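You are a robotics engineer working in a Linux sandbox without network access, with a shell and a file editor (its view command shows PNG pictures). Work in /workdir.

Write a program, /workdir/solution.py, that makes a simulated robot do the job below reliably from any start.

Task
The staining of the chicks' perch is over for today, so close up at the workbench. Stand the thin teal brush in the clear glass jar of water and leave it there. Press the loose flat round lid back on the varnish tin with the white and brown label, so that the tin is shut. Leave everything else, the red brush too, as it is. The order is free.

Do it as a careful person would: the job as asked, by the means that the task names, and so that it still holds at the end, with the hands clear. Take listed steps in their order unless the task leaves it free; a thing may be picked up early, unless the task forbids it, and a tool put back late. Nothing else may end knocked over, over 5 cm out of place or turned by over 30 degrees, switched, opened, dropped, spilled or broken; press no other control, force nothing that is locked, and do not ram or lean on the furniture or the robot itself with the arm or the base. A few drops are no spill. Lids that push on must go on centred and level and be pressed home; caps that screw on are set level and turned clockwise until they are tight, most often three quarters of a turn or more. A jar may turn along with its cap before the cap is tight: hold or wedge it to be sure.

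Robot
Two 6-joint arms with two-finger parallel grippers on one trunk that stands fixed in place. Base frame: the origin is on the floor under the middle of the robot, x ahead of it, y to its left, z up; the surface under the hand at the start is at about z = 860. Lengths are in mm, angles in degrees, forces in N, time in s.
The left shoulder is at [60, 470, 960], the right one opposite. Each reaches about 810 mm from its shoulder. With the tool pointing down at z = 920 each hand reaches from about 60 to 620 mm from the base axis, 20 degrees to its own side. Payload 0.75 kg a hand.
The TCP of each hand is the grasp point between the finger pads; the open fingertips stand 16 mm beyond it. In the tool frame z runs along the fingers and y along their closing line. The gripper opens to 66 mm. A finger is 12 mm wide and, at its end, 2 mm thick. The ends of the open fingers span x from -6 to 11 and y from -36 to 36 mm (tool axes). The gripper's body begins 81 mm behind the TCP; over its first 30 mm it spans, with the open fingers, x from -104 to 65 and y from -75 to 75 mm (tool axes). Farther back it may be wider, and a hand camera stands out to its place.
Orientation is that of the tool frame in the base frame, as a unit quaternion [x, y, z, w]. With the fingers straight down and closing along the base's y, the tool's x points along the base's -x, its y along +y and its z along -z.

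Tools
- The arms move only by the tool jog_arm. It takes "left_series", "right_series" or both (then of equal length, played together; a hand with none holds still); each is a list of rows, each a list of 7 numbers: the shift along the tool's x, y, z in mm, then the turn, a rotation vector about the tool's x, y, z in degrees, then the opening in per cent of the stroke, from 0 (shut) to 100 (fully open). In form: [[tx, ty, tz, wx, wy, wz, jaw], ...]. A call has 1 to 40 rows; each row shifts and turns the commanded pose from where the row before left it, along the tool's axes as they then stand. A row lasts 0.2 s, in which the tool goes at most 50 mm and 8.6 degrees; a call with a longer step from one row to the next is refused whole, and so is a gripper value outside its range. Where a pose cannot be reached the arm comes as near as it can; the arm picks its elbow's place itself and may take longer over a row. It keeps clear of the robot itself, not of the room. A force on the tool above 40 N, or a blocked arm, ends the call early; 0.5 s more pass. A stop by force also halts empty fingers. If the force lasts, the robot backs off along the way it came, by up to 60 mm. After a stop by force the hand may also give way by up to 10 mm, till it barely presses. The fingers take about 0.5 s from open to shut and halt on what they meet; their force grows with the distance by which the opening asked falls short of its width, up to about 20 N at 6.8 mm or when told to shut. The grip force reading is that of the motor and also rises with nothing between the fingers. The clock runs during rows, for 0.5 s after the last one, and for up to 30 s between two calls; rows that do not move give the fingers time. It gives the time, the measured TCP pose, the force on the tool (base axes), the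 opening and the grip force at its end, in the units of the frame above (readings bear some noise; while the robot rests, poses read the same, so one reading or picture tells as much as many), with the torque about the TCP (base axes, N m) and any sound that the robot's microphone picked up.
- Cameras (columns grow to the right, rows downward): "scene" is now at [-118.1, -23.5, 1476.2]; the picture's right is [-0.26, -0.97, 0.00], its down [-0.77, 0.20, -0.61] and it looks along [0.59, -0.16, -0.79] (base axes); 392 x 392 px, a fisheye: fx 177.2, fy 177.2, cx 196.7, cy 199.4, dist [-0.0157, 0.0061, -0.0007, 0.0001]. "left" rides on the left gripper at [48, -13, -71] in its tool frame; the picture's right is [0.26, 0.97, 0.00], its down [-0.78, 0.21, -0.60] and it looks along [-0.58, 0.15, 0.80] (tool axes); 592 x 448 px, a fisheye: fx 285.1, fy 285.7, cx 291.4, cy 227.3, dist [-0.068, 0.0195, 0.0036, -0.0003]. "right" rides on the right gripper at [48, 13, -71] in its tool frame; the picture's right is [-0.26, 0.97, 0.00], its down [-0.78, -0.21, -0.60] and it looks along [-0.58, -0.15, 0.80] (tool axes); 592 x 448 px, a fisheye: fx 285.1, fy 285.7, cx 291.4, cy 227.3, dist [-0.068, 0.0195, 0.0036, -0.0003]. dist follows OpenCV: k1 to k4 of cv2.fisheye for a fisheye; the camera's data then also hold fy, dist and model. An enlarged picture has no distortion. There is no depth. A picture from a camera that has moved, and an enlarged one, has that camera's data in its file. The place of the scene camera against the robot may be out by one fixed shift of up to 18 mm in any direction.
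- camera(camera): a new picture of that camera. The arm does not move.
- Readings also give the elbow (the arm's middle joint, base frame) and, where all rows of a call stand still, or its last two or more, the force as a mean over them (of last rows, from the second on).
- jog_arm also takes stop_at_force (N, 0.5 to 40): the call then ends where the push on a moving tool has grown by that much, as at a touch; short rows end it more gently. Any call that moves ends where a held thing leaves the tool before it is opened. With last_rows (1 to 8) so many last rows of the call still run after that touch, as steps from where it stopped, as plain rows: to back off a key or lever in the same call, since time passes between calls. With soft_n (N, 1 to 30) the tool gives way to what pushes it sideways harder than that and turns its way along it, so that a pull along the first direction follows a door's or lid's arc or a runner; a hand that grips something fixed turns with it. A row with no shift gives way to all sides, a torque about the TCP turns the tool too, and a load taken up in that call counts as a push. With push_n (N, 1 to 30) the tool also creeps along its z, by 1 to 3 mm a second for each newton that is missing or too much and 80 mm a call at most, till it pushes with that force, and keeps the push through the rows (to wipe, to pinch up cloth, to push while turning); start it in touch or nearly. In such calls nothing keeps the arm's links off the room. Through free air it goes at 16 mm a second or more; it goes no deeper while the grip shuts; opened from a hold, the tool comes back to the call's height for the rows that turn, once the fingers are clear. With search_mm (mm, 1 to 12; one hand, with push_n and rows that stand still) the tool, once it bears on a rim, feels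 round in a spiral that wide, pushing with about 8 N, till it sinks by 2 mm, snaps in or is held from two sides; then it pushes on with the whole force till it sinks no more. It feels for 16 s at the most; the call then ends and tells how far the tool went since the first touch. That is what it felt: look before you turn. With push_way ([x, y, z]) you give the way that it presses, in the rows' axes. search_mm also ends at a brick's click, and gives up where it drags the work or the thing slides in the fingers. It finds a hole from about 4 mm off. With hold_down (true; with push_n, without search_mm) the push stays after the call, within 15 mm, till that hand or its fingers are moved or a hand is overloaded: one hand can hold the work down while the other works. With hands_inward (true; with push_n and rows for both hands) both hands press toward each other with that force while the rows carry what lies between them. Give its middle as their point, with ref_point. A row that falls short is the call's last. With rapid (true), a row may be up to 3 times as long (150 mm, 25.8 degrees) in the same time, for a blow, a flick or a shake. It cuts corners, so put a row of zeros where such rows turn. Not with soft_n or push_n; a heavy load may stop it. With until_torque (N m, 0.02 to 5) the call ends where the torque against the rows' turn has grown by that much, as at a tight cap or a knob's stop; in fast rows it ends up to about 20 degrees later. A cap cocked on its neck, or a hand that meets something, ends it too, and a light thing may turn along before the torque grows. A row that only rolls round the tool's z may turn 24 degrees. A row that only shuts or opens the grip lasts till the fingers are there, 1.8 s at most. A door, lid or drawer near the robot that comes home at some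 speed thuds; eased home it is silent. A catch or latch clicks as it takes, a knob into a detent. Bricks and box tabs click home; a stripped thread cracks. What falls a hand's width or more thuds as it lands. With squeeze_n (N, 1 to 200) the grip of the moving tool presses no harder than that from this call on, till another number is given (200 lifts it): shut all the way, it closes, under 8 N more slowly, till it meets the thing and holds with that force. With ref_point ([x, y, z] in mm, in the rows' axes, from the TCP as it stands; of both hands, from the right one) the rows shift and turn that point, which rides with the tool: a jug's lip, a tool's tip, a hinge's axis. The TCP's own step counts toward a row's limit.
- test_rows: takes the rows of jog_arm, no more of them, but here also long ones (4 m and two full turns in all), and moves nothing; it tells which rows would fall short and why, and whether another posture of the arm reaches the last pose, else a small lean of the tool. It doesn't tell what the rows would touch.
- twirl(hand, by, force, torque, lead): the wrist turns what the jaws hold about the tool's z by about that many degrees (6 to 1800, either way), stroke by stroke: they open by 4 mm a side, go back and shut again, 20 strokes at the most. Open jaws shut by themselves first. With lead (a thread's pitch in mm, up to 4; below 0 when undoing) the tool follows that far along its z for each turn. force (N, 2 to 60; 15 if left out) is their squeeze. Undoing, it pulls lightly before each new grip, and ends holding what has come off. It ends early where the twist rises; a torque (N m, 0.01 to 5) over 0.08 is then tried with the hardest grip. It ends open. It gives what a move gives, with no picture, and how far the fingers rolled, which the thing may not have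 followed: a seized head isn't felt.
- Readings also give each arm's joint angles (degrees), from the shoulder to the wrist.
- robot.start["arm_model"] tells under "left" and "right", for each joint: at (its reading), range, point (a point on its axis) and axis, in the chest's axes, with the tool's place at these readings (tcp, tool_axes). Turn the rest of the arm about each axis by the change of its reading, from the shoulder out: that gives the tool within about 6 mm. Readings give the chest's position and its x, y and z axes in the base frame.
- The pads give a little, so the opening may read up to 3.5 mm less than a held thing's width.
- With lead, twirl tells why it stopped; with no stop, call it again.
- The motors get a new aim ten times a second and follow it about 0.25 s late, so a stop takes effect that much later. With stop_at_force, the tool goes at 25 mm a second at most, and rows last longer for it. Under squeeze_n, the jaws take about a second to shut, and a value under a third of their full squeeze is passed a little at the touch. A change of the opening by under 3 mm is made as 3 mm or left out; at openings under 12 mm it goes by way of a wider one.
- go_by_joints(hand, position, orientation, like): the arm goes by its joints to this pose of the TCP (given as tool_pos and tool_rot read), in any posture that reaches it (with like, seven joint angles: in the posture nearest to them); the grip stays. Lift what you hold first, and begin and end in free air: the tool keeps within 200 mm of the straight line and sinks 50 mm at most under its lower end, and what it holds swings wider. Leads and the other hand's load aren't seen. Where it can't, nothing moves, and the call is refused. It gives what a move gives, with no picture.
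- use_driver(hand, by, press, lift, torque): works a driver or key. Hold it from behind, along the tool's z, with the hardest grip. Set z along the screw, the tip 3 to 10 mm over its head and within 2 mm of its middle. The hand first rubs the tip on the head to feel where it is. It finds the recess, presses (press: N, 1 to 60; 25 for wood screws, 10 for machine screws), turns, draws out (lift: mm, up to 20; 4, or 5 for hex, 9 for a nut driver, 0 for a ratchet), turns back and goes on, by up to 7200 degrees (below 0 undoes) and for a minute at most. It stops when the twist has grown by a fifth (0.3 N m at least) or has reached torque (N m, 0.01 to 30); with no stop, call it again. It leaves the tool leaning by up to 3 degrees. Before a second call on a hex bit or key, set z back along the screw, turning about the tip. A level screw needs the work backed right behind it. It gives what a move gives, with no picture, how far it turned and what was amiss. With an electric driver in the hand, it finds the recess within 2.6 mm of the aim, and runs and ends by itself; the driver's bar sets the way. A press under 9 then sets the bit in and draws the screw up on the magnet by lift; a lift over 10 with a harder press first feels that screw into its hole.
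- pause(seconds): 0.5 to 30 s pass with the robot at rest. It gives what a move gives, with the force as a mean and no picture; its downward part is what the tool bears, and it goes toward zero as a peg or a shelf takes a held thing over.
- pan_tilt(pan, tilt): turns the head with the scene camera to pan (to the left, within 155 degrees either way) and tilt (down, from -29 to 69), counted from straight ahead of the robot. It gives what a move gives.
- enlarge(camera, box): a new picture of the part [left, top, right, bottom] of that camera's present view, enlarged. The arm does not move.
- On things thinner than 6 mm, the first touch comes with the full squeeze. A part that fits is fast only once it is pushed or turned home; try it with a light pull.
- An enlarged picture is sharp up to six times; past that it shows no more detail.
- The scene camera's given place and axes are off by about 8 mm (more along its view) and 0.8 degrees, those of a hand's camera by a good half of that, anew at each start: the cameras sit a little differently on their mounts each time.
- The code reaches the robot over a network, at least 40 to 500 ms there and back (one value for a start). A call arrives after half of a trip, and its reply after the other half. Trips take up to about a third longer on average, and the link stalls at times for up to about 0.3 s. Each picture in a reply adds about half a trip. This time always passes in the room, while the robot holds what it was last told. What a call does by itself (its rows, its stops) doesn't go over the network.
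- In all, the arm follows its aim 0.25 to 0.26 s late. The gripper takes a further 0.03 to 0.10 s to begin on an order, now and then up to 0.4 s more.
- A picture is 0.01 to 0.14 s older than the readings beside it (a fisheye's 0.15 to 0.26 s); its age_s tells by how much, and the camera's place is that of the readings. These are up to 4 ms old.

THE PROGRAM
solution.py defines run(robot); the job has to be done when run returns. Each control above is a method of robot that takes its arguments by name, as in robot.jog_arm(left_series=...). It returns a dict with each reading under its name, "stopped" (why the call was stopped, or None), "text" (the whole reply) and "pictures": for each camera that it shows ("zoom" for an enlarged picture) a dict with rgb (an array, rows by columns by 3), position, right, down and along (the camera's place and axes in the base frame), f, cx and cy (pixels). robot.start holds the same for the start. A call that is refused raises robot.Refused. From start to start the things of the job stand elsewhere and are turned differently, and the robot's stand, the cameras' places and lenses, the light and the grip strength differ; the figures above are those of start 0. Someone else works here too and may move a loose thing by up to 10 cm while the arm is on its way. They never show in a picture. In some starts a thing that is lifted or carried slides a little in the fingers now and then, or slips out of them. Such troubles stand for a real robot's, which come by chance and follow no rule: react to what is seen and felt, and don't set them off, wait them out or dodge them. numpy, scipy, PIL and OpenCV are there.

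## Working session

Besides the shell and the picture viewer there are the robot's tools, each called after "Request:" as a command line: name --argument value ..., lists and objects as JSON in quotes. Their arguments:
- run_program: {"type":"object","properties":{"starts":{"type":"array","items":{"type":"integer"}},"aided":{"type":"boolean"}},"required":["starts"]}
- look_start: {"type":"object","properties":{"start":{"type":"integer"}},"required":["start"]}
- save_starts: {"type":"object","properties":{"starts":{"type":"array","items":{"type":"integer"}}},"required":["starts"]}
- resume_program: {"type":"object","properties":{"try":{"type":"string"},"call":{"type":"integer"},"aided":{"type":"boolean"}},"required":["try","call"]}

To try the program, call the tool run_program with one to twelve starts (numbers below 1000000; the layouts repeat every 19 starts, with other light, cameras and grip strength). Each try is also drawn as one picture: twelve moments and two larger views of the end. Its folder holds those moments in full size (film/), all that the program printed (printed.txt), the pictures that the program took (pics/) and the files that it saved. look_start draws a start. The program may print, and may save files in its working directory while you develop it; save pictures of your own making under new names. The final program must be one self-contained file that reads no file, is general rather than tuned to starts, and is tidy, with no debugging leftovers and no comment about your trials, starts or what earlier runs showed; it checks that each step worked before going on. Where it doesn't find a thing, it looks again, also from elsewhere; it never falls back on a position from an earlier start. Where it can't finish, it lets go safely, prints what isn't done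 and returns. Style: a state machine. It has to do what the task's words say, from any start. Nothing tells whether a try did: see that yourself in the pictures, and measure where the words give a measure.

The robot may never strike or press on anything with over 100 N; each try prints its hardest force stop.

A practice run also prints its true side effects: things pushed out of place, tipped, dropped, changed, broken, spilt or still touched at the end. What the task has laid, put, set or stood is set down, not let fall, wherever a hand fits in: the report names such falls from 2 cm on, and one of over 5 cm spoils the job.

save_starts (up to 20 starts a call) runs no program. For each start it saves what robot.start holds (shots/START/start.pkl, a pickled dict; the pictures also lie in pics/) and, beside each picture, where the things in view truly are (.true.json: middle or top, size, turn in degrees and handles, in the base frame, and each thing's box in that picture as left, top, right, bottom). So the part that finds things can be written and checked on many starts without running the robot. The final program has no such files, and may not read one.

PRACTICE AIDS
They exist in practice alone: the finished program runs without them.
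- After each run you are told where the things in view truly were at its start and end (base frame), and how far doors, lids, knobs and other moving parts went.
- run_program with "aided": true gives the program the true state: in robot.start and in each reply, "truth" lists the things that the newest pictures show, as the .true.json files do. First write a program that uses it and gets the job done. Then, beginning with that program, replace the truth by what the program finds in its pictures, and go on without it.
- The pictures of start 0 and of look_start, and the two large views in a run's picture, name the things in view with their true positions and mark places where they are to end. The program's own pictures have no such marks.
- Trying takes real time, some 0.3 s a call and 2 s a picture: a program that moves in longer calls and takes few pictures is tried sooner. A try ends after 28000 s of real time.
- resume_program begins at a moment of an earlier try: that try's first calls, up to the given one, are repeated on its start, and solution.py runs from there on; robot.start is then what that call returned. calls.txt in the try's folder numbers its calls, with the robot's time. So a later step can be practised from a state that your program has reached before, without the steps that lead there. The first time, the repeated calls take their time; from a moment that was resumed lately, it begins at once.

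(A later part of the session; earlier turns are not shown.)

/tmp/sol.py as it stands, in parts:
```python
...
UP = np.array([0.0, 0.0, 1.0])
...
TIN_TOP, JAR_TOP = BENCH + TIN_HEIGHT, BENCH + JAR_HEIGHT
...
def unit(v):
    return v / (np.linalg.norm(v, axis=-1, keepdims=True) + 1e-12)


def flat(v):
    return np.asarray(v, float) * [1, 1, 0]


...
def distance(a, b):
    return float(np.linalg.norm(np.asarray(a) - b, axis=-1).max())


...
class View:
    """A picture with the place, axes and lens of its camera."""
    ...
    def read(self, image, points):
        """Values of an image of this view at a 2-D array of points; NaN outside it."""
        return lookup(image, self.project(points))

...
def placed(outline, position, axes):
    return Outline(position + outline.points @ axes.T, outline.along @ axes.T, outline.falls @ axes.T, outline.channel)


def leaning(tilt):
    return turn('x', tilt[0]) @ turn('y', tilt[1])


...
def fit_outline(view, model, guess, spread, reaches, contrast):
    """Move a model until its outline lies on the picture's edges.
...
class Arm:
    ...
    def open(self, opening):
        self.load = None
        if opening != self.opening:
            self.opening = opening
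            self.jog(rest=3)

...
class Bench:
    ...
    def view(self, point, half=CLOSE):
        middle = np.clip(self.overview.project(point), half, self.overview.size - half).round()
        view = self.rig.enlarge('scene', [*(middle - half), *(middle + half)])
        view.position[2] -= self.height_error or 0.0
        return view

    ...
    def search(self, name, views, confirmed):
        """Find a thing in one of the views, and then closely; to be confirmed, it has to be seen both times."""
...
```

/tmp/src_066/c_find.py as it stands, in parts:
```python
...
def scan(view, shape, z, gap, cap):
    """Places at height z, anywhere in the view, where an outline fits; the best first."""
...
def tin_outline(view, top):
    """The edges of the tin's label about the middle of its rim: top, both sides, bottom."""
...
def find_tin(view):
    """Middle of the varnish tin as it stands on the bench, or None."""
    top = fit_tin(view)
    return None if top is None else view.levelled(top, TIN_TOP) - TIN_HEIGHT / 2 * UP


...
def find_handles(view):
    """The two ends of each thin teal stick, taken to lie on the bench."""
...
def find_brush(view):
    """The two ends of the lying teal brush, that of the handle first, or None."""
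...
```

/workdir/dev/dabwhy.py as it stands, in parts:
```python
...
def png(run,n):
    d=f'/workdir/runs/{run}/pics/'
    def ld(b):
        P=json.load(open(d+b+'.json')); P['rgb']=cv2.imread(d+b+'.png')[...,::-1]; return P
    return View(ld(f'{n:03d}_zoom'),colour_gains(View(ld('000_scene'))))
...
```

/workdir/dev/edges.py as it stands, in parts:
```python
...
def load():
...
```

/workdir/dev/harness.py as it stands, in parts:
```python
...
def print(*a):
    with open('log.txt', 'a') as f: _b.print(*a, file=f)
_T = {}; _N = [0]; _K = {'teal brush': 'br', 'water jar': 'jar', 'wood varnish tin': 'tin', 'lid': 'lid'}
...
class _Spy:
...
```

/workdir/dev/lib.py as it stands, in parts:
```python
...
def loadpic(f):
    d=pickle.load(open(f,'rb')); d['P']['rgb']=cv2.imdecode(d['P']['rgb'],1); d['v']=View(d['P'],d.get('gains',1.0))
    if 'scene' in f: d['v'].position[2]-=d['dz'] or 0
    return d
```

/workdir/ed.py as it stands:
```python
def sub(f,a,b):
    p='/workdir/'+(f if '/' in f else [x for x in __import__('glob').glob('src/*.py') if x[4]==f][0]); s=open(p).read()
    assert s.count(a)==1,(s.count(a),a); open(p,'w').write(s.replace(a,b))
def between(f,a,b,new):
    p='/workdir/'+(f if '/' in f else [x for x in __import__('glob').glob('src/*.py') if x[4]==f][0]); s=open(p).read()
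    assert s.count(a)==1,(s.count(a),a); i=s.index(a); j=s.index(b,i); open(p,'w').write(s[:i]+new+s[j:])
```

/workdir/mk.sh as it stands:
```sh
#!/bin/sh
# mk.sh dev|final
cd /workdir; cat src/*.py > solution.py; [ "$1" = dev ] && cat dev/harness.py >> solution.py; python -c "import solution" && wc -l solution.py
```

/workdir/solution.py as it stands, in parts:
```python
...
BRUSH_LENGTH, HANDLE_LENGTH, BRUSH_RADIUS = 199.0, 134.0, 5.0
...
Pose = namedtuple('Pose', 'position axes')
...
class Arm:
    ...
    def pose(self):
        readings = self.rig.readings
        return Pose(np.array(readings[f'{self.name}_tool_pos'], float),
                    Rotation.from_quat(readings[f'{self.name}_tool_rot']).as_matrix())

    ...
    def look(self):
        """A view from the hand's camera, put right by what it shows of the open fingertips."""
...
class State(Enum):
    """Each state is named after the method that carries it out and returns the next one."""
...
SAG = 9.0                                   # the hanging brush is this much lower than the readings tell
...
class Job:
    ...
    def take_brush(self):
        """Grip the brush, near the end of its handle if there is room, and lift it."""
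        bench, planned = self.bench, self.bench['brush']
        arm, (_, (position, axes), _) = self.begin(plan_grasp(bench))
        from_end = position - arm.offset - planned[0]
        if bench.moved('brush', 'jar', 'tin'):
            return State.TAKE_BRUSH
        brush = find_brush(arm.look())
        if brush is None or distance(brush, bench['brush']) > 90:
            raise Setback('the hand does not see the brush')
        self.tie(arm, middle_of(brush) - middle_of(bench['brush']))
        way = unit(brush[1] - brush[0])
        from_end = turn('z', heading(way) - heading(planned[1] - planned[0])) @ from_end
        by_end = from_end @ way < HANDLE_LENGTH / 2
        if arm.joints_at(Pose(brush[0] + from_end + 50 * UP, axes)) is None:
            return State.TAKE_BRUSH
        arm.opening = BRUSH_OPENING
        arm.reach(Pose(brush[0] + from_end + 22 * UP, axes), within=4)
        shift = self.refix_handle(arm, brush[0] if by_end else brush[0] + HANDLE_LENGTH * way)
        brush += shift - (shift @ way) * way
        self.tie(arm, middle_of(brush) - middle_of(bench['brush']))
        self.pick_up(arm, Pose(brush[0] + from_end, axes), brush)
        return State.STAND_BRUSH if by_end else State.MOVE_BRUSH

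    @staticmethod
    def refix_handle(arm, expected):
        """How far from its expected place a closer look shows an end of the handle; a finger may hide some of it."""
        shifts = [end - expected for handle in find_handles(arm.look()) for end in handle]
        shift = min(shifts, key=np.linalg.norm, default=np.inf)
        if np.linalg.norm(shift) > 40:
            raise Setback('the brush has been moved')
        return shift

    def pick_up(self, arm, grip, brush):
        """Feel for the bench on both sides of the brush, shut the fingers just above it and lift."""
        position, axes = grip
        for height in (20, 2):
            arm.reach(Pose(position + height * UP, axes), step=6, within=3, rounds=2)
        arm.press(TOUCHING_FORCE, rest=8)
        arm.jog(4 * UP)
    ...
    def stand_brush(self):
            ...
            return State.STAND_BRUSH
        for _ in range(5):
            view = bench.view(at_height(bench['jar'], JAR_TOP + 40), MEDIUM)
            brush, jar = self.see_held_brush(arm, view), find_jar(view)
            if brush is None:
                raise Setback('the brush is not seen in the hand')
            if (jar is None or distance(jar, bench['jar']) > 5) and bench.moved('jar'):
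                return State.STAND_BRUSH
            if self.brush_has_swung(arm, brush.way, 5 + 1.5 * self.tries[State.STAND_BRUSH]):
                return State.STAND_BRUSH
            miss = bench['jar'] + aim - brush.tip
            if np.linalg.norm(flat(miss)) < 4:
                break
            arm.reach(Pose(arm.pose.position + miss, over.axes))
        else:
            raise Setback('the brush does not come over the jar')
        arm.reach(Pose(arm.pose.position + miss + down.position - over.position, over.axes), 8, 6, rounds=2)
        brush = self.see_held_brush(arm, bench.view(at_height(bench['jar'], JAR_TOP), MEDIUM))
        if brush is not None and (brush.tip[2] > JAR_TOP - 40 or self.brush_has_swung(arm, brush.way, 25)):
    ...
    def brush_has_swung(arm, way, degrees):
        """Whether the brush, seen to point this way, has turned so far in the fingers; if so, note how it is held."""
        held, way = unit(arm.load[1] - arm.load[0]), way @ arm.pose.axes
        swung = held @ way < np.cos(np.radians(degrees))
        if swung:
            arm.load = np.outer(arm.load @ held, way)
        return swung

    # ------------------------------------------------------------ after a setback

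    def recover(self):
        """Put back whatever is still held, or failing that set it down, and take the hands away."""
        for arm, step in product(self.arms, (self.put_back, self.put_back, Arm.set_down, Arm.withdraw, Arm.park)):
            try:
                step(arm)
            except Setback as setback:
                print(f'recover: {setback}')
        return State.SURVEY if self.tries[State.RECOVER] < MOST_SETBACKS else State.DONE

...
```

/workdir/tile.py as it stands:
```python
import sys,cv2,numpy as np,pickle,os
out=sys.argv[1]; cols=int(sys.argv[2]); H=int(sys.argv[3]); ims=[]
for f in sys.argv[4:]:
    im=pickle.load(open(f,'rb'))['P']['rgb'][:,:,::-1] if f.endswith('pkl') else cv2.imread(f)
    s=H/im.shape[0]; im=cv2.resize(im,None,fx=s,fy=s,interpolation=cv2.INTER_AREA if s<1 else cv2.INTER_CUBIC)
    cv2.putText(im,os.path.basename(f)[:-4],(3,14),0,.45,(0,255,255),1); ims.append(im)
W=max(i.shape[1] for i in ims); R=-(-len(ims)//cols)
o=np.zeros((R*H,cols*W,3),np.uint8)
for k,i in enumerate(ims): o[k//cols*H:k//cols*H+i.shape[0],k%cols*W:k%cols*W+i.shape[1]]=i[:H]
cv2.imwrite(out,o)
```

```bash
cd /workdir && cat > dev/tinfollow2.py <<'E'
import pickle,numpy as np
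np.set_printoptions(precision=1,suppress=True,linewidth=200)
R=pickle.load(open('/tmp/tinfollow.pkl','rb'))
def rep(name,f,show=False):
    e=np.array([np.linalg.norm(f(r)[:2]-r['true']) for r in R]); print(name,np.percentile(e,[50,90,99]).round(2).tolist(),(e>2).sum(),(e>3).sum())
    if show:
        for r,x in zip(R,e):
            if x>2.5: print('  ',r['run'],r['n'],f(r)[:2]-r['true'],f(r)[2:],'e0',r['e0']-r['true'])
rep('e0',lambda r:r['e0'])
rep('seeded',lambda r:r['seeded'],True)
for c in (0,.2,.5,2):
    rep(f'multi{c}',lambda r:max(r['multi'],key=lambda m:m[5:].sum()-c*np.linalg.norm(m[3:5])))
    rep(f'multi{c}+z',lambda r:max(r['multi'],key=lambda m:m[5:].sum()-c*np.linalg.norm(m[3:5])-0.05*abs(m[2]-977)))
rep('nearer',lambda r:min([r['e0'],r['seeded'][:2]],key=lambda m:np.linalg.norm(m-r['prev'])))
rep('mean prev+seeded',lambda r:(r['seeded'][:2]+r['prev'])/2)
E
python dev/tinfollow2.py
```

```text
e0 [0.61, 1.17, 3.97] 40 18
seeded [0.59, 1.1, 26.27] 32 27
   043_start73 90 [-52.7 -32.3] [963.3  -0.7   0.    0.2   0.1   0.1   0. ] e0 [-0.5  0.4]
   043_start73 113 [-48.  -33.4] [972.8  -0.1   0.1   0.2   0.    0.1   0. ] e0 [-0.1  0.1]
   043_start73 115 [-50.7 -32.4] [970.    0.9   0.1   0.1   0.1   0.1   0. ] e0 [-0.4  0.7]
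   043_start73 117 [-56.9 -28.3] [963.    1.9   0.    0.2   0.    0.1   0. ] e0 [-0.8  0.5]
   043_start73 119 [-55.4 -28.4] [969.9   1.1  -0.2   0.2   0.1   0.1   0. ] e0 [-0.2 -0.1]
   043_start73 121 [-55.7 -28.3] [966.1   0.8  -0.1   0.1   0.1   0.1   0. ] e0 [0.2 0.5]
   043_start73 123 [-54.7 -29.9] [977.7  -0.1  -0.2   0.1   0.1   0.    0. ] e0 [0.7 0.1]
   043_start73 126 [-53.9 -30.1] [974.8  -0.1  -0.2   0.1   0.1   0.1   0. ] e0 [-0.8  0.3]
   047_start131 143 [-54.9 -28.4] [977.7   0.8  -0.2   0.4   1.    0.1   1. ] e0 [-54.9 -28.4]
   050_start122 239 [ 12.6 -14.8] [968.6  -1.2  -0.    0.2   0.6   0.5   0. ] e0 [0.4 0.1]
   050_start122 256 [ 13.1 -17.4] [972.1   2.8   6.5   0.4   0.5   0.4   0.1] e0 [-0.2 -0.6]
   050_start122 258 [ 18.9 -17.1] [981.4   4.2   1.    0.4   0.4   0.4   0.1] e0 [-0.3 -0.5]
   050_start122 259 [ 19.9 -13.6] [973.   -0.3  -0.1   0.3   0.6   0.3   0. ] e0 [0.2 1. ]
   050_start122 261 [20.6 -9.2] [971.3   1.2   5.5   0.4   0.5   0.3   0.1] e0 [-3.1  0.4]
   050_start122 262 [19.2 -8.9] [967.    0.4   3.7   0.2   0.5   0.2   0.1] e0 [-2.6  0.7]
   050_start122 264 [16.4 -6.9] [975.7  -1.4   1.9   0.5   0.1   0.2   0.1] e0 [ 0.2 -0.6]
   050_start122 265 [17.  -8.1] [973.6  -0.9   1.3   0.4   0.1   0.2   0.1] e0 [ 0.8 -0.1]
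   050_start122 267 [13.7 -7.2] [968.   -0.1   2.    0.2   0.1   0.2   0.1] e0 [0.2 0.1]
   050_start122 285 [16.3 -9.1] [977.9   0.7   0.8   0.2   0.1   0.3   0.1] e0 [-1.4 -1.4]
   050_start122 287 [ 22.1 -10.9] [1004.2    0.2    0.1    0.2    0.1    0.3    0.1] e0 [ 0.4 -0.4]
   050_start122 288 [ 18.9 -12.8] [976.1  -1.9  -0.    0.4   0.6   0.3   0. ] e0 [ 0.3 -0.2]
   050_start122 290 [ 26.3 -10.9] [1003.5    0.8    1.2    0.3    0.5    0.     0.1] e0 [-3.7  0.2]
   050_start122 291 [25.5 -8.2] [978.2   1.2   0.1   0.2   0.5   0.2   0. ] e0 [-3.2  0.4]
   050_start122 293 [ 9.5 -9.4] [928.7  -0.5   6.5   0.3   0.6   0.3   0. ] e0 [ 0.  -0.1]
   050_start122 294 [ 18.  -12.2] [991.5   0.3   0.1   0.2   0.1   0.2   0.1] e0 [-0.1 -0.2]
   050_start122 296 [ 22.4 -11.7] [985.1  -3.2  -2.1   0.4   0.6   0.3   0. ] e0 [-0.2 -0.2]
   050_start122 340 [-3.6  0.8] [975.6   0.1  -3.7   0.2   1.    0.5   1. ] e0 [-3.7  0.7]
   050_start122 342 [-2.5  0.5] [975.8   0.2  -2.5   0.7   1.    1.    1. ] e0 [-2.6  0.5]
   050_start122 343 [-2.6  0.4] [975.9   0.1  -2.4   0.8   1.    1.    1. ] e0 [-2.6  0.4]
multi0 [0.6, 1.1, 3.81] 22 15
multi0+z [0.59, 1.07, 2.67] 17 10
multi0.2 [0.59, 1.06, 2.02] 11 5
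multi0.2+z [0.59, 1.06, 1.86] 10 4
multi0.5 [0.59, 1.06, 2.02] 11 5
multi0.5+z [0.59, 1.06, 1.86] 10 4
multi2 [0.59, 1.06, 2.02] 11 5
multi2+z [0.59, 1.06, 2.03] 11 5
nearer [0.59, 1.1, 26.27] 34 28
mean prev+seeded [0.6, 1.09, 25.2] 33 28
```

```bash
cd /workdir && python - <<'E'
import pickle,numpy as np
np.set_printoptions(precision=1,suppress=True,linewidth=200)
R=pickle.load(open('/tmp/tinfollow.pkl','rb'))
for r in R:
    m=max(r['multi'],key=lambda m:m[5:].sum()+m[-1]-.5*np.linalg.norm(m[3:5]))
    if np.linalg.norm(m[:2]-r['true'])>2:
        print(r['run'],r['n'],'e0',r['e0']-r['true'],*[np.r_[m[:2]-r['true'],m[2]-977,m[3:]] for m in r['multi']])
E
grep -n "fit_tin\|find_tin" src/*.py
```

```text
045_start117 111 e0 [-1.6 -3.9] [-1.4 -4.1 24.   0.5 -6.3  0.2  1.   0.5  0.9] [-1.7 -3.8 23.2  0.3 -6.4  0.2  1.   0.5  0.9] [-1.7 -3.8 23.2  0.3 -6.4  0.2  1.   0.5  0.9]
045_start117 113 e0 [-0.1 -4.4] [-0.2 -4.5 23.6  0.7 -5.5  0.3  1.   0.4  0.9] [-0.6 -4.4 23.5  0.6 -5.8  0.2  1.   0.5  0.8] [ 0.1 -3.2 16.6  0.2 -4.   0.3  1.   0.2  0.9]
045_start117 132 e0 [ 0.8 -2.8] [ 7.7 -5.1 25.8  0.2  0.1  0.3  0.9  0.2  0.7] [ 0.4 -1.8  8.4 -0.1 -2.1  0.3  1.   0.   1. ] [ 0.4 -1.9  8.7 -0.1 -2.1  0.3  1.   0.   1. ]
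045_start118 102 e0 [-2.1  0.1] [-2.1  0.1  0.4 -0.5 -0.8  0.6  1.   0.8  1. ] [-2.2  0.1  0.3 -0.5 -0.7  0.6  1.   0.8  1. ] [-2.1  0.1  0.4 -0.5 -0.8  0.6  1.   0.8  1. ]
046_start131 143 e0 [-2.6 -0.6] [-2.6 -0.7  7.1  1.1 -3.8  0.7  1.   0.6  1. ] [-2.5 -0.7  8.2  0.9 -4.   0.6  1.   0.7  1. ] [-2.6 -0.6  7.8  0.9 -4.   0.6  1.   0.7  1. ]
047_start131 65 e0 [-2.1 -1. ] [-2.2 -0.9  3.1  0.7 -2.1  0.4  1.   0.3  1. ] [-2.3 -0.9  3.1  0.7 -2.1  0.4  1.   0.3  1. ] [-2.2 -0.9  3.2  0.7 -2.2  0.4  1.   0.3  1. ]
047_start131 143 e0 [-54.9 -28.4] [-55.  -28.4   0.4   0.8  -0.1   0.4   1.    0.1   1. ] [-55.  -28.4   0.5   0.8  -0.1   0.4   1.    0.1   1. ] [-54.9 -28.4   0.6   0.8  -0.1   0.4   1.    0.1   1. ]
049_start122 117 e0 [-2.1 -2. ] [-1.8 -1.9  9.8  1.3 -4.5  0.7  0.9  0.2  1. ] [-1.8 -1.9 10.   1.3 -4.5  0.7  0.9  0.2  1. ] [-2.2 -1.9 10.2  1.3 -4.9  0.5  1.   0.2  1. ]
050_start122 340 e0 [-3.7  0.7] [-3.7  0.7 -1.4  0.2 -3.8  0.4  1.   0.5  1. ] [-3.7  0.7 -1.4  0.2 -3.8  0.2  1.   0.5  1. ] [-3.6  0.7 -1.3  0.2 -3.8  0.3  1.   0.5  1. ]
050_start122 342 e0 [-2.6  0.5] [-2.5  0.5 -1.2  0.2 -2.5  0.7  1.   1.   1. ] [-2.5  0.5 -1.2  0.2 -2.5  0.7  1.   1.   1. ] [-2.6  0.5 -1.2  0.2 -2.5  0.7  1.   1.   1. ]
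050_start122 343 e0 [-2.6  0.4] [-2.6  0.4 -1.1  0.2 -2.5  0.7  1.   1.   1. ] [-2.6  0.4 -1.1  0.1 -2.5  0.8  1.   1.   1. ] [-2.6  0.4 -1.1  0.1 -2.4  0.8  1.   1.   1. ]
src/c_find.py:108:def fit_tin(view):
src/c_find.py:123:def find_tin(view):
src/c_find.py:125:    top = fit_tin(view)
src/e_bench.py:4:FINDERS = {'tin': find_tin, 'jar': find_jar, 'lid': find_lid, 'brush': find_brush}
src/e_bench.py:85:            top = fit_tin(self.view(self['tin']))
src/g_job.py:205:            tin, dab = find_tin(view), find_dab(view, held[2], 35)
src/g_job.py:224:        tin = find_tin(view)
```

```bash
cd /workdir && python - <<'E'
s=open('src/c_find.py').read()
a=s.index('def fit_tin(view):'); b=s.index('def find_tin(view):')
s=s[:a]+'''def fit_label(view, top, doubt):
    """Fit the tin's outline from a guess at the middle of its rim; gives the merit of the fit and that middle."""
    x, reach = np.r_[top, 0, 0], doubt * view.focal[0] / np.linalg.norm(top - view.position)
    for reaches in ((reach, reach / 2), (3, 2)):
        outline = tin_outline(view, x[:3])
        x, held = fit_outline(view, lambda y: placed(outline, y[:3], leaning(y[3:])), x,
                              np.array([20, 20, 20, 0.7, 0.7]), reaches, 0.12)
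    upper, left, right, lower = held.reshape(4, -1).mean(1)
    merit = upper + left + right + 2 * lower - 0.3 * np.linalg.norm(x[3:])
    return merit if lower > 0.3 and abs(x[2] - TIN_TOP) < 35 else 0.0, x[:3]


def fit_tin(view):
    """Middle of the rim of the tin with the white and brown label, at the distance its size tells, or None.

    The shiny rim and the print are easily taken for the label's edge, so nearer and farther places are tried too.
    """
    for guess in islice(scan(view, tin_outline, TIN_TOP, 3.0, 0.5), 4):
        merit, top = fit_label(view, guess, 4)
        if merit > 2:
            others = [fit_label(view, top + shift * unit(flat(top - view.position)), 2) for shift in (-4, 4)]
            merit, top = max((merit, top), *others, key=lambda fit: fit[0])
        if merit > 2.8:
            return top
    return None


'''+s[b:]
open('src/c_find.py','w').write(s)
E
./mk.sh final; head -20 dev/lib.py; cat > dev/tinnew.py <<'E'
import sys; sys.path.insert(0,'/workdir/dev')
from dabwhy import *
from multiprocessing import Pool
cv2.setNumThreads(1)
def one(r):
    t=find_tin(loadpic(f"/workdir/runs/{r['run']}/p{r['n']:03d}_scene.pkl")['v'])
    return None if t is None else t[:2]-r['true']
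if __name__=='__main__':
    R=pickle.load(open('/tmp/tinfollow.pkl','rb'))
    with Pool(2) as p: E=p.map(one,R,8)
    e=np.array([np.linalg.norm(x) for x in E if x is not None]); print(len(E)-len(e),'none',np.percentile(e,[50,90,99]).round(2).tolist(),(e>2).sum(),(e>3).sum())
    for r,x in zip(R,E):
        if x is None or np.linalg.norm(x)>2: print(r['run'],r['n'],x,r['e0']-r['true'])
    v=png('067_start378',128); v.position[2]-=9.8; print(find_tin(v))
E
time OMP_NUM_THREADS=1 OPENBLAS_NUM_THREADS=1 timeout 570 python dev/tinnew.py
```

```text
1440 solution.py
import glob,pickle,sys
src=''.join(open(f).read() for f in sorted(glob.glob('/workdir/src/*.py')))
open('/tmp/sol.py','w').write(src)
sys.path.insert(0,'/tmp')
from sol import *
np.set_printoptions(precision=1,suppress=True,linewidth=220)
def get(run,pat):
    f=glob.glob(f'/workdir/runs/{run}/p*_{pat}.pkl')
    if not f: return None
    d=pickle.load(open(f[0],'rb')); d['v']=View(d['P']); d['T']={t['name']:t for t in d['truth'] or []}
    return d
def pose(d,h): return np.array(d['last'][h+'_tool_pos']),Rotation.from_quat(d['last'][h+'_tool_rot']).as_matrix()
RUNS=['007_start0']+[f'012_start{k}' for k in list(range(1,11))+[15,17]]
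import json
def truth(run):
    s=int(run.split('start')[1])%19; T={}
    for c in ('scene','left','right'):
        for t in json.load(open(f'/workdir/shots/{s}/pics/000_{c}.true.json'))['things']: T[t['name']]=t
    return T
def pic(run,n):
14 none [0.59, 1.04, 1.79] 8 1
043_start19 98 None [-0.8 -2.6]
045_start117 111 None [-1.6 -3.9]
045_start117 113 None [-0.1 -4.4]
045_start117 132 None [ 0.8 -2.8]
045_start118 102 [-2.1  0.1] [-2.1  0.1]
046_start117 77 None [ 0.6 -4.6]
046_start122 107 None [-0.1 -1.8]
046_start131 143 [-2.5 -0.4] [-2.6 -0.6]
047_start131 65 [-2.2 -0.9] [-2.1 -1. ]
047_start131 129 [-0.8 -1.8] [-0.8 -1.8]
047_start131 143 [-54.9 -28.4] [-54.9 -28.4]
049_start122 69 None [ 3.2 -3.6]
049_start122 92 None [-0.9 -2.1]
049_start122 117 None [-2.1 -2. ]
049_start122 161 None [ 1.1 -1.7]
049_start122 162 None [ 1.4 -1.8]
050_start122 62 None [ 0.2 -1.9]
050_start122 256 None [-0.2 -0.6]
050_start122 285 None [-1.4 -1.4]
050_start122 342 [-2.6  0.5] [-2.6  0.5]
050_start122 343 [-2.6  0.4] [-2.6  0.4]
061_start152 93 [-1.5 -1.9] [-1.8 -2.1]
[ 516.8 -259.   918.5]
real	1m17.327s
user	2m27.177s
sys	0m4.930s
```

```bash
cd /workdir && cp dev/solution_066.txt /tmp/old66.py && cat > dev/tincmp.py <<'E'
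import sys; sys.path.insert(0,'/workdir/dev')
from dabwhy import *
import old66
from multiprocessing import Pool
cv2.setNumThreads(1)
def one(j):
    v=png(*j); return old66.find_tin(v), find_tin(v)
if __name__=='__main__':
    J=[]
    for d in sorted(glob.glob('/workdir/runs/0[4-6]*_*')):
        if d[14:17] not in ('044','055','056','062','066','067'): continue
        fs=[f for f in sorted(glob.glob(d+'/pics/*_zoom.json')) if json.load(open(f))['position'][2]>1300]
        J+=[(d[14:],int(f[-13:-10])) for f in fs[:4]+fs[-4:-3]]
    with Pool(2) as p: E=p.map(one,J,8)
    print(len(J), sum(a is not None for a,b in E), sum(b is not None for a,b in E))
    for j,(a,b) in zip(J,E):
        if (a is None)!=(b is None) or (a is not None and distance(a,b)>1.5): print(j,a,b)
E
time OMP_NUM_THREADS=1 OPENBLAS_NUM_THREADS=1 timeout 570 python dev/tincmp.py
```

```text
360 335 330
('044_start111', 11) None [ 471.6 -219.   918.5]
('055_start204', 11) [ 458.2 -182.3  918.5] None
('055_start211', 11) [ 461.7 -197.1  918.5] None
('056_start213', 10) [ 485.1 -192.1  918.5] [ 488.5 -191.6  918.5]
('062_start309', 10) [ 487.  -200.5  918.5] None
('062_start310', 10) [ 428.3 -194.9  918.5] None
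('067_start325', 11) [ 469.3 -201.5  918.5] None
('067_start329', 11) [ 443.4 -194.4  918.5] None
real	1m4.573s
user	1m52.584s
sys	0m11.417s
```

```bash
cd /workdir; ls runs/067_start340/pics/*zoom.png | tail -12 | tr '\n' ' '; tail -32 runs/067_start340/calls.txt | tr '\n' ';'; python tile.py v/a.png 5 300 runs/055_start204/pics/011_zoom.png runs/062_start309/pics/010_zoom.png runs/067_start329/pics/011_zoom.png $(ls runs/067_start340/pics/*zoom.png | tail -10 | head -6) $(ls runs/067_start340/pics/*zoom.png | tail -1)
```

```text
runs/067_start340/pics/173_zoom.png runs/067_start340/pics/177_zoom.png runs/067_start340/pics/192_zoom.png runs/067_start340/pics/193_zoom.png runs/067_start340/pics/194_zoom.png runs/067_start340/pics/199_zoom.png runs/067_start340/pics/204_zoom.png runs/067_start340/pics/208_zoom.png runs/067_start340/pics/215_zoom.png runs/067_start340/pics/216_zoom.png runs/067_start340/pics/218_zoom.png runs/067_start340/pics/219_zoom.png 156 208.2 s jog_arm;157 210.8 s jog_arm;158 212.3 s go_by_joints;159 214.3 s go_by_joints;160 216.2 s go_by_joints;161 217.3 s go_by_joints;162 219.0 s jog_arm;163 219.3 s enlarge;164 219.9 s enlarge;165 220.6 s enlarge;166 223.2 s jog_arm;167 224.7 s jog_arm;168 226.2 s jog_arm;169 227.6 s jog_arm;170 227.9 s enlarge;171 229.7 s jog_arm;172 231.2 s jog_arm;173 232.7 s jog_arm;174 233.0 s enlarge;175 238.2 s jog_arm;176 240.1 s jog_arm;177 240.4 s enlarge;178 242.4 s jog_arm;179 245.1 s jog_arm;180 246.3 s go_by_joints;181 248.4 s go_by_joints;182 250.4 s go_by_joints;183 252.3 s jog_arm;184 252.7 s enlarge;185 253.4 s enlarge;186 253.9 s enlarge;187 254.4 s enlarge;
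```

View /workdir/v/a.png

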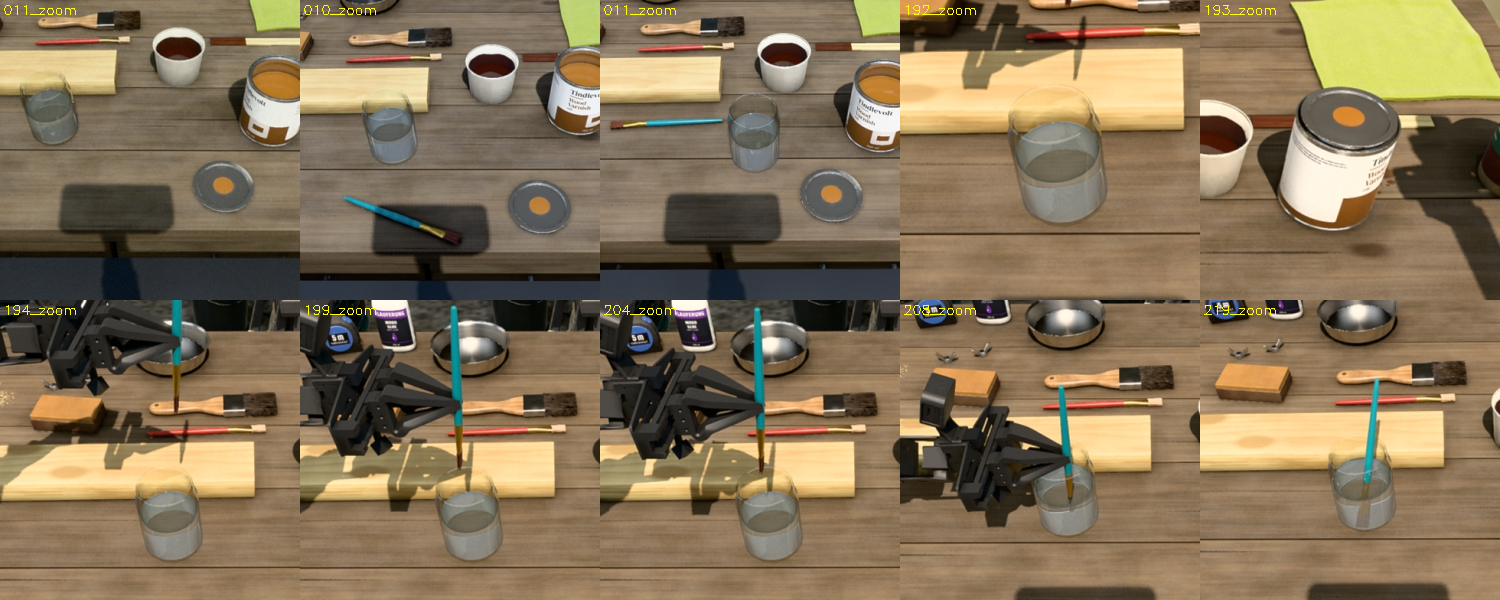

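```bash
cd /workdir; ls runs/067_start340/pics/*zoom.png | tail -22 | head -12| tr '\n' ' '; sed -n 135,158p runs/067_start340/calls.txt | tr '\n' ';'; python tile.py v/a.png 4 340 $(ls runs/067_start340/pics/*zoom.png | tail -22 | head -12); cat dev/tiperr.py | head -30
```

```text
runs/067_start340/pics/159_zoom.png runs/067_start340/pics/160_zoom.png runs/067_start340/pics/161_zoom.png runs/067_start340/pics/162_zoom.png runs/067_start340/pics/167_zoom.png runs/067_start340/pics/168_zoom.png runs/067_start340/pics/169_zoom.png runs/067_start340/pics/170_zoom.png runs/067_start340/pics/171_zoom.png runs/067_start340/pics/172_zoom.png runs/067_start340/pics/173_zoom.png runs/067_start340/pics/177_zoom.png 135 180.4 s enlarge;136 180.9 s enlarge;137 181.4 s enlarge;138 183.8 s go_by_joints;139 185.1 s go_by_joints;140 186.5 s jog_arm;141 186.8 s enlarge;142 187.3 s enlarge;143 187.8 s enlarge;144 188.7 s enlarge;145 189.4 s enlarge;146 190.3 s enlarge;147 191.2 s enlarge;148 194.2 s jog_arm;149 195.7 s jog_arm;150 196.1 s enlarge;151 198.7 s jog_arm;152 200.5 s jog_arm;153 202.0 s jog_arm;154 204.7 s jog_arm;155 206.1 s jog_arm;156 208.2 s jog_arm;157 210.8 s jog_arm;158 212.3 s go_by_joints;import sys,re,glob,numpy as np
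np.set_printoptions(precision=0,suppress=True,linewidth=200)
R=[]
for pre in sys.argv[1:]:
  for d in sorted(glob.glob(f'/workdir/runs/{pre}_*')):
    T={}; jar=off=seen=None; st=''
    truejar=None
    for l in open(d+'/log.txt'):
        for k,v in re.findall(r'(br|jar)=(\[.*?\])',l): T[k]=np.array(eval(v),float)
        if l.startswith('STATE'): st=l.split()[1]; seen=None
        if 'find_jar [' in l: jar=np.array(eval(l[l.index('['):]))
        if st!='stand_brush': continue
        if 'PLAN' in l: off=np.array(eval(l[l.index(' off ')+5:])); arm=l.split()[7][0]; room=eval(re.search(r'room (\[.*?\])',l)[1])[1]
        m=re.match(r'#(\d+) t\S+ . jog<reach<stand_brush\s+(\[.*?\])',l)
        if m:
            p=np.array(eval(m[2]))
            if seen is not None and p[2]<S[0][2]-60:
                p0,br=S; cam=jar-T['jar'][:3]
                row=np.r_[off[:2],cam[:2],(p0-br[:3])[:2],(br[:3]-T['jar'][:3])[:2],(seen[0]-jar)[:2],seen[0][2]-br[5],(seen[0]-95*seen[1]-cam-br[:3])[:2]]
                R.append(row); f=lambda v:','.join('%d'%round(x) for x in v)
                print(d.split('/')[-1][:3],d.split('start')[-1],arm,'off',f(row[:2]),'cam',f(row[2:4]),'read-true',f(row[4:6]),'esterr',f(row[11:13]),'z',f(row[10:11]),'room',int(room)); seen=None
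        if 'find_held_brush [' in l: seen=np.array(eval(l[l.index('['):])); S=(p,T['br'])
```

View /workdir/v/a.png

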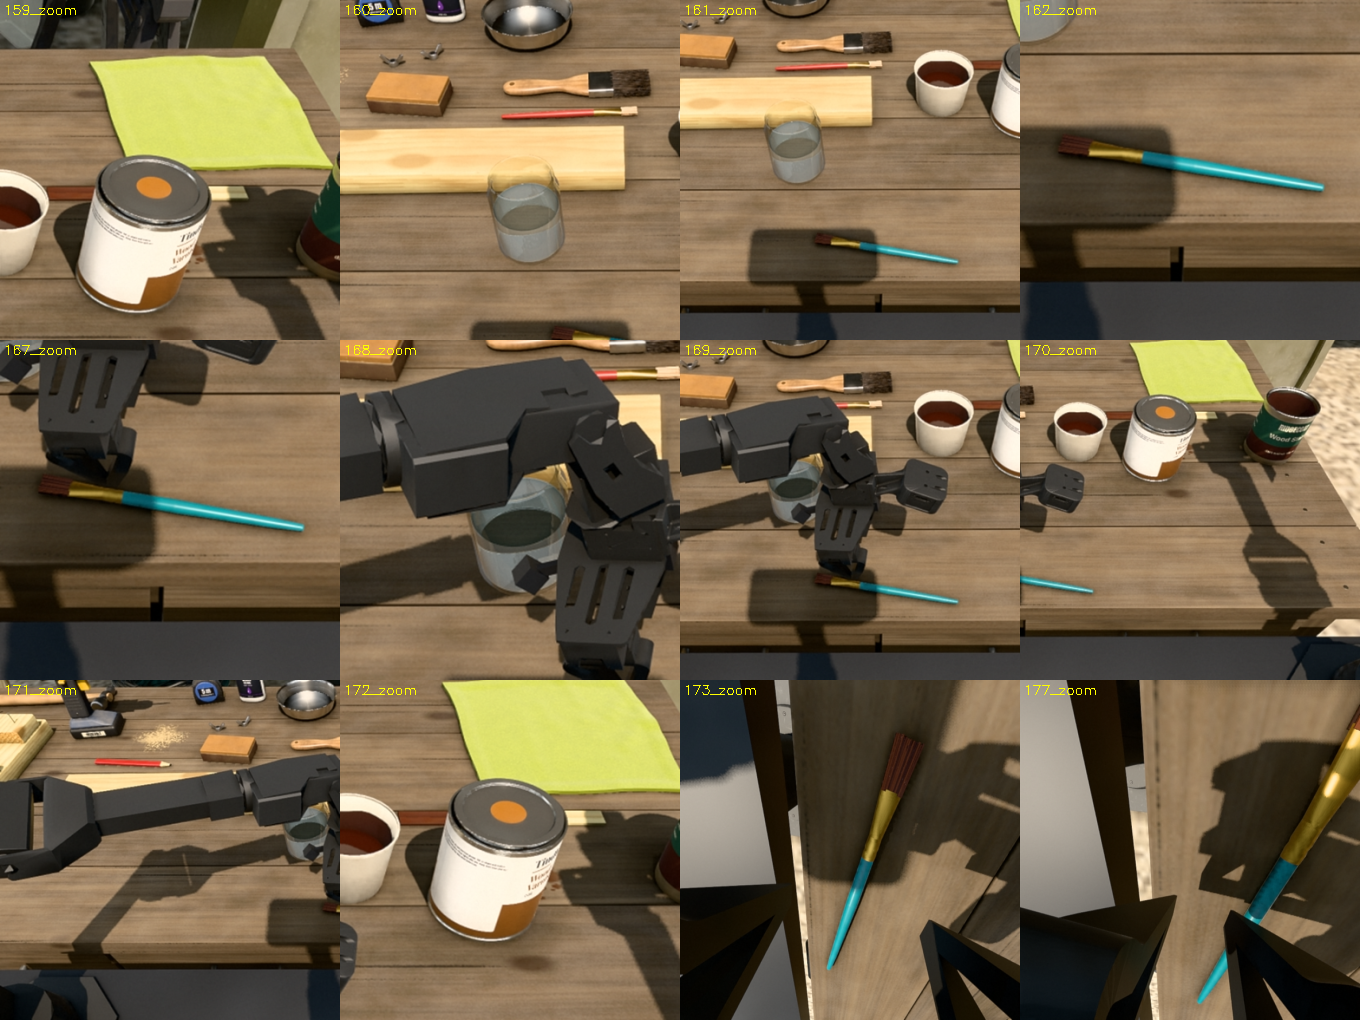

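```bash
cd /workdir && grep -n "def find_handles" -A38 src/c_find.py; cat > dev/refix.py <<'E'
import sys; sys.path.insert(0,'/workdir/dev')
from dabwhy import *
def hand(d,n):
    P=json.load(open(f'{d}/pics/{n:03d}_zoom.json')); P['rgb']=cv2.imread(f'{d}/pics/{n:03d}_zoom.png')[...,::-1]; return View(P)
def pairs():
  for d in sorted(glob.glob('/workdir/runs/0[4-9]*_*')):
    if d[14:17] not in ('055','056','062','066','067'): continue
    ns=[int(f[-13:-10]) for f in sorted(glob.glob(d+'/pics/*_zoom.json')) if json.load(open(f))['position'][2]<1300][8:]
    for a,b in zip(ns,ns[1:]):
        if b-a>7: continue
        va,vb=hand(d,a),hand(d,b)
        if vb.position[2]>1010: continue
        br=find_brush(va)
        if br is not None: yield d[14:],b,br,vb
if __name__=='__main__':
    A=[]
    for d,b,br,vb in pairs():
        way=unit(br[1]-br[0]); H=[[((e-br[0])@way,(e-br[0])@np.cross(UP,way)) for e in h] for h in find_handles(vb)]
        E=np.reshape(H,(-1,2))
        if len(E) and np.linalg.norm(E,axis=1).min()<40:
            if abs(E[:,0].min())>8 or len(H)>1: print(d,b,np.round(H).astype(int).tolist())
            else: A.append(E[np.argmin(E[:,0])])
    print(len(A),np.percentile(A,[0,10,50,90,100],axis=0).T)
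E
python dev/refix.py; python - <<'E'
import re,glob,numpy as np
R=[]
for d in sorted(glob.glob('/workdir/runs/0[56]*_*/log.txt')):
    if d[14:17]<'052': continue
    first=False
    for l in open(d):
        m=re.search(r'br=(\[.*?\])',l)
        if m: br=eval(m[1])
        if l.startswith('STATE'): first='stand_brush' in l
        m=re.match(r'#(\d+) t\S+ . jog<reach<stand_brush\s+(\[.*?\])',l)
        if m: p=eval(m[2])
        if first and 'find_held_brush [' in l:
            s=eval(l[l.index('['):]); first=False; R.append((round(p[2]-s[0][2]),round(s[0][2]-br[5])))
R=np.array(R); print(len(R),sorted(R[:,0].tolist())); print(np.percentile(R[:,1],[0,5,50,95,100]))
E
```

```text
187:def find_handles(view):
188-    """The two ends of each thin teal stick, taken to lie on the bench."""
189-    found = []
190-    for blob in blobs(cv2.morphologyEx(teal_mask(view).astype(np.uint8), cv2.MORPH_CLOSE, np.ones((5, 5))), 60):
191-        middle, way, along, across = main_axis(view.on_plane(blob, BENCH + BRUSH_RADIUS))
192-        if 35 < np.ptp(along) < 1.25 * HANDLE_LENGTH and across.std() < BRUSH_RADIUS:
193-            found.append((middle + along.min() * way, middle + along.max() * way))
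194-    return found
195-
196-
197-def find_brush(view):
198-    """The two ends of the lying teal brush, that of the handle first, or None."""
199-    gold = view.channel(GOLD)
200-    for ends in find_handles(view):
201-        ways = unit(np.array([ends[0] - ends[1], ends[1] - ends[0]]))
202-        ferrule = []
203-        for end, way in zip(ends, ways):
204-            patch = end + lattice((6, 36, 1), (-6, 6, 1)) @ [way, np.cross(UP, way)]
205-            ferrule.append(np.nan_to_num(view.read(gold, patch.reshape(31, -1, 3)) - np.median(gold)).max(1).mean())
206-        k = np.argmax(ferrule)
207-        if ferrule[k] > 0.2 + max(ferrule[1 - k], 0.05):
208-            return ends[k] + np.outer([-HANDLE_LENGTH, BRUSH_LENGTH - HANDLE_LENGTH], ways[k])
209-    return None
210-
211-
212-def near_line(parts, pixel, way, width):
213-    """Those parts of a mask whose middle lies within this width of a line through the pixel."""
214-    return [part for part in parts if abs((part.mean(0) - pixel) @ [way[1], -way[0]]) < width]
215-
216-
217-def find_held_brush(view, collar, way):
218-    """Tip and direction of the hanging brush, given where its handle should end and point; or None."""
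219-    start, end = view.project([collar - HANDLE_LENGTH * way, collar])
220-    scale = view.focal[0] / np.linalg.norm(collar - view.position)
221-    parts = near_line(blobs(teal_mask(view), 25), end, unit(end - start), 60 * scale)
222-    if not parts:
223-        return None
224-    brightest = max(parts, key=lambda blob: view.rgb[blob[:, 1], blob[:, 0], 1].sum())
225-    parts = near_line(parts, *main_axis(brightest)[:2], BRUSH_RADIUS * scale)
055_start205 179 [[[129, -6], [-12, -5]]]
055_start207 207 [[[137, -2], [-11, -2]]]
056_start267 212 [[[118, -12], [-9, -13]]]
062_start300 170 [[[132, -6], [-9, -5]]]
066_start315 176 [[[118, 7], [-9, 5]]]
066_start317 197 [[[120, -4], [-11, -2]]]
067_start325 235 [[[139, -3], [-10, -2]]]
067_start329 181 [[[-13, 0], [110, 0]]]
067_start340 177 [[[66, -32], [27, -32]], [[0, -31], [-76, -33]]]
62 [[ -7.5  -5.4  -0.7   3.5   5.9]
 [-13.7  -5.8  -1.    2.5   6.9]]
69 [131, 131, 132, 132, 133, 133, 134, 134, 134, 134, 135, 135, 135, 135, 136, 142, 142, 142, 146, 151, 151, 151, 152, 152, 152, 153, 153, 154, 156, 156, 157, 157, 158, 158, 158, 158, 158, 159, 159, 159, 159, 160, 160, 161, 161, 162, 162, 163, 163, 163, 164, 166, 166, 166, 167, 167, 168, 171, 171, 171, 172, 172, 172, 173, 174, 174, 175, 176, 178]
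[-6.  -4.  -1.   5.6  7. ]
```

```bash
cd /workdir && python - <<'E'
from ed import *
sub('g', """        shift = self.refix_handle(arm, brush[0] if by_end else brush[0] + HANDLE_LENGTH * way)
""", """        shift = self.refix_handle(arm, brush[0] + HANDLE_LENGTH / 2 * way, -way if by_end else way)
""")
sub('g', '''    def refix_handle(arm, expected):
        """How far from its expected place a closer look shows an end of the handle; a finger may hide some of it."""
        shifts = [end - expected for handle in find_handles(arm.look()) for end in handle]
        shift = min(shifts, key=np.linalg.norm, default=np.inf)
        if np.linalg.norm(shift) > 40:
''', '''    def refix_handle(arm, middle, outward):
        """How far from its expected place a closer look shows an end of the handle; a finger may hide some of it."""
        shifts = [end - middle - HANDLE_LENGTH / 2 * outward for part in find_handles(arm.look()) for end in part]
        in_line = [shift for shift in shifts if np.linalg.norm(np.cross(shift, outward)) < 50]
        shift = max(in_line, key=outward.dot, default=np.inf)
        if np.linalg.norm(shift) > 30:
''')
sub('g', """            if self.brush_has_swung(arm, brush.way, 5 + 1.5 * self.tries[State.STAND_BRUSH]):
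                return State.STAND_BRUSH
""", """            leeway = 1.5 * self.tries[State.STAND_BRUSH]
            if self.brush_has_swung(arm, brush.way, 5 + leeway) or self.brush_has_slid(arm, brush.tip, 17 + leeway):
                return State.STAND_BRUSH
""")
sub('g', '''    @staticmethod
    def see_held_brush(arm, view):
        end, tip = arm.pose.position - arm.offset - SAG * UP + arm.load @ arm.pose.axes.T
''', '''    @staticmethod
    def held_brush(arm):
        """Where the scene camera should see the two ends of the held brush."""
        return arm.pose.position - arm.offset - SAG * UP + arm.load @ arm.pose.axes.T

    def see_held_brush(self, arm, view):
        end, tip = self.held_brush(arm)
''')
sub('g', '''        return swung

''', '''        return swung

    def brush_has_slid(self, arm, seen_tip, most):
        """Whether the brush is held so much nearer to its tip or its end than was meant; if so, note where."""
        end, tip = self.held_brush(arm)
        shift = (seen_tip - tip) @ unit(tip - end) + BRUSH_RADIUS
        slid = abs(shift) > most
        if slid:
            arm.load = arm.load + shift * unit(arm.load[1] - arm.load[0])
        return slid

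''')
E
cat > dev/exp_slid.py <<'E'
_pu = Job.pick_up
def _pick(self, arm, grip, brush):
    if not getattr(self, 'once', 0):
        self.once = 1
        s = {114: 55, 99: 27, 15: -22, 32: 40}
        k = s[min(s, key=lambda y: abs(y - _T['jar'][1]))] * unit(brush[1] - brush[0])
        print('FORCED', k); grip, brush = Pose(grip.position + k, grip.axes), brush + k
    return _pu(self, arm, grip, brush)
Job.pick_up = _pick
def run(robot):
    _J.append(Job(_Spy(robot))); _J[0].tries[State.PRESS_LID] = 99; _J[0].run()
    print('END', {s.value: n for s, n in _J[0].tries.items()}, _T)
E
python - <<'E'
s=open('/workdir/dev/harness.py').read()
if '_hs' not in s:
    s=s.replace("_J = []\n","""_hs = Job.brush_has_slid
def _slid(self, arm, tip, most):
    e, t = self.held_brush(arm); print('      slid', round((tip - t) @ unit(t - e) + BRUSH_RADIUS), 'of', most); return _hs(self, arm, tip, most)
Job.brush_has_slid = _slid
_J = []
""")
    open('/workdir/dev/harness.py','w').write(s)
E
./mk.sh dev && cat dev/exp_slid.py >> solution.py
```

```text
1520 solution.py
```

Request:
run_program --starts '[340,326,327,329]' --aided true

```text
start 340: the program ran to its end; ended at 123 s after 99 calls; force stops 0; side effects: none; picture: runs/072_start340/film.png
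truly, at the start (base frame, mm): teal brush middle [255.0, -19.0, 865.0], turned 79.0 degrees; water jar middle [410.0, 114.0, 915.0], turned -167.0 degrees; wood varnish tin middle [517.0, -257.0, 918.0], turned -22.0 degrees; lid middle [290.0, -190.0, 862.0], turned -90.0 degrees; short perch rail middle [535.0, 310.0, 879.0], turned -89.0 degrees; stain cup middle [560.0, -120.0, 896.0], turned -90.0 degrees; right bench drawer middle [416.0, -240.0, 730.0], slid to 0.0 (shut 0.0, open 330.0)
truly, at the end (base frame, mm): teal brush middle [410.0, 132.0, 952.0], turned -106.0 degrees; water jar middle [410.0, 113.0, 915.0], turned -168.0 degrees; wood varnish tin middle [517.0, -257.0, 918.0], turned -22.0 degrees; open stain tin middle [550.0, -490.0, 918.0], turned -90.0 degrees; short perch rail middle [535.0, 310.0, 879.0], turned -89.0 degrees; lid middle [290.0, -190.0, 862.0], turned -90.0 degrees
truly, parts that move: right bench drawer slides from 0 (shut) to 330 (open) mm: 0 at the start, 0 to 0 on the way, 0 at the end; middle bench drawer slides from 0 (shut) to 330 (open) mm: 0 at the start, 0 to 0 on the way, 0 at the end

start 326: the program ran to its end; ended at 80 s after 91 calls; force stops 0; side effects: none; picture: runs/072_start326/film.png
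truly, at the start (base frame, mm): teal brush middle [276.0, 166.0, 865.0], turned 94.0 degrees; water jar middle [414.0, 99.0, 915.0], turned -38.0 degrees; wood varnish tin middle [424.0, -155.0, 918.0], turned 173.0 degrees; lid middle [290.0, -90.0, 862.0], turned -90.0 degrees; stain cup middle [560.0, -20.0, 896.0], turned -90.0 degrees
truly, at the end (base frame, mm): teal brush middle [402.0, 74.0, 963.0], turned 85.0 degrees; water jar middle [414.0, 99.0, 915.0], turned -38.0 degrees; wood varnish tin middle [424.0, -155.0, 918.0], turned 173.0 degrees; open stain tin middle [550.0, -390.0, 918.0], turned -90.0 degrees; short perch rail middle [535.0, 410.0, 879.0], turned -89.0 degrees
truly, parts that move: middle bench drawer slides from 0 (shut) to 330 (open) mm: 0 at the start, 0 to 0 on the way, 0 at the end; right bench drawer slides from 0 (shut) to 330 (open) mm: 0 at the start, 0 to 0 on the way, 0 at the end

start 327: the program ran to its end; ended at 70 s after 65 calls; force stops 0; side effects: none; picture: runs/072_start327/film.png
truly, at the start (base frame, mm): teal brush middle [339.0, 216.0, 865.0], turned -169.0 degrees; water jar middle [408.0, 15.0, 915.0], turned 55.0 degrees; wood varnish tin middle [431.0, -200.0, 918.0], turned 11.0 degrees; lid middle [290.0, -140.0, 862.0], turned -90.0 degrees; stain cup middle [560.0, -70.0, 896.0], turned -90.0 degrees; open stain tin middle [550.0, -440.0, 918.0], turned -90.0 degrees; right bench drawer middle [416.0, -190.0, 730.0], slid to 0.0 (shut 0.0, open 330.0)
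truly, at the end (base frame, mm): teal brush middle [405.0, -2.0, 951.0], turned 70.0 degrees; water jar middle [408.0, 15.0, 915.0], turned 55.0 degrees; wood varnish tin middle [431.0, -200.0, 918.0], turned 11.0 degrees; open stain tin middle [550.0, -440.0, 918.0], turned -90.0 degrees; short perch rail middle [535.0, 360.0, 879.0], turned -89.0 degrees; lid middle [290.0, -140.0, 862.0], turned -90.0 degrees
truly, parts that move: right bench drawer slides from 0 (shut) to 330 (open) mm: 0 at the start, 0 to 0 on the way, 0 at the end; middle bench drawer slides from 0 (shut) to 330 (open) mm: 0 at the start, 0 to 0 on the way, 0 at the end

start 329: the program ran to its end; ended at 74 s after 72 calls; force stops 0; side effects: none; picture: runs/072_start329/film.png
truly, at the start (base frame, mm): teal brush middle [441.0, 192.0, 865.0], turned 93.0 degrees; water jar middle [371.0, 32.0, 915.0], turned -86.0 degrees; wood varnish tin middle [427.0, -181.0, 918.0], turned -106.0 degrees; lid middle [290.0, -90.0, 862.0], turned -90.0 degrees; stain cup middle [560.0, -20.0, 896.0], turned -90.0 degrees
truly, at the end (base frame, mm): teal brush middle [363.0, 7.0, 961.0], turned 86.0 degrees; water jar middle [371.0, 32.0, 915.0], turned -86.0 degrees; wood varnish tin middle [427.0, -181.0, 918.0], turned -106.0 degrees; open stain tin middle [550.0, -390.0, 918.0], turned -90.0 degrees; short perch rail middle [535.0, 410.0, 879.0], turned -89.0 degrees
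truly, parts that move: middle bench drawer slides from 0 (shut) to 330 (open) mm: 0 at the start, 0 to 0 on the way, 0 at the end; right bench drawer slides from 0 (shut) to 330 (open) mm: 0 at the start, 0 to 0 on the way, 0 at the end
```

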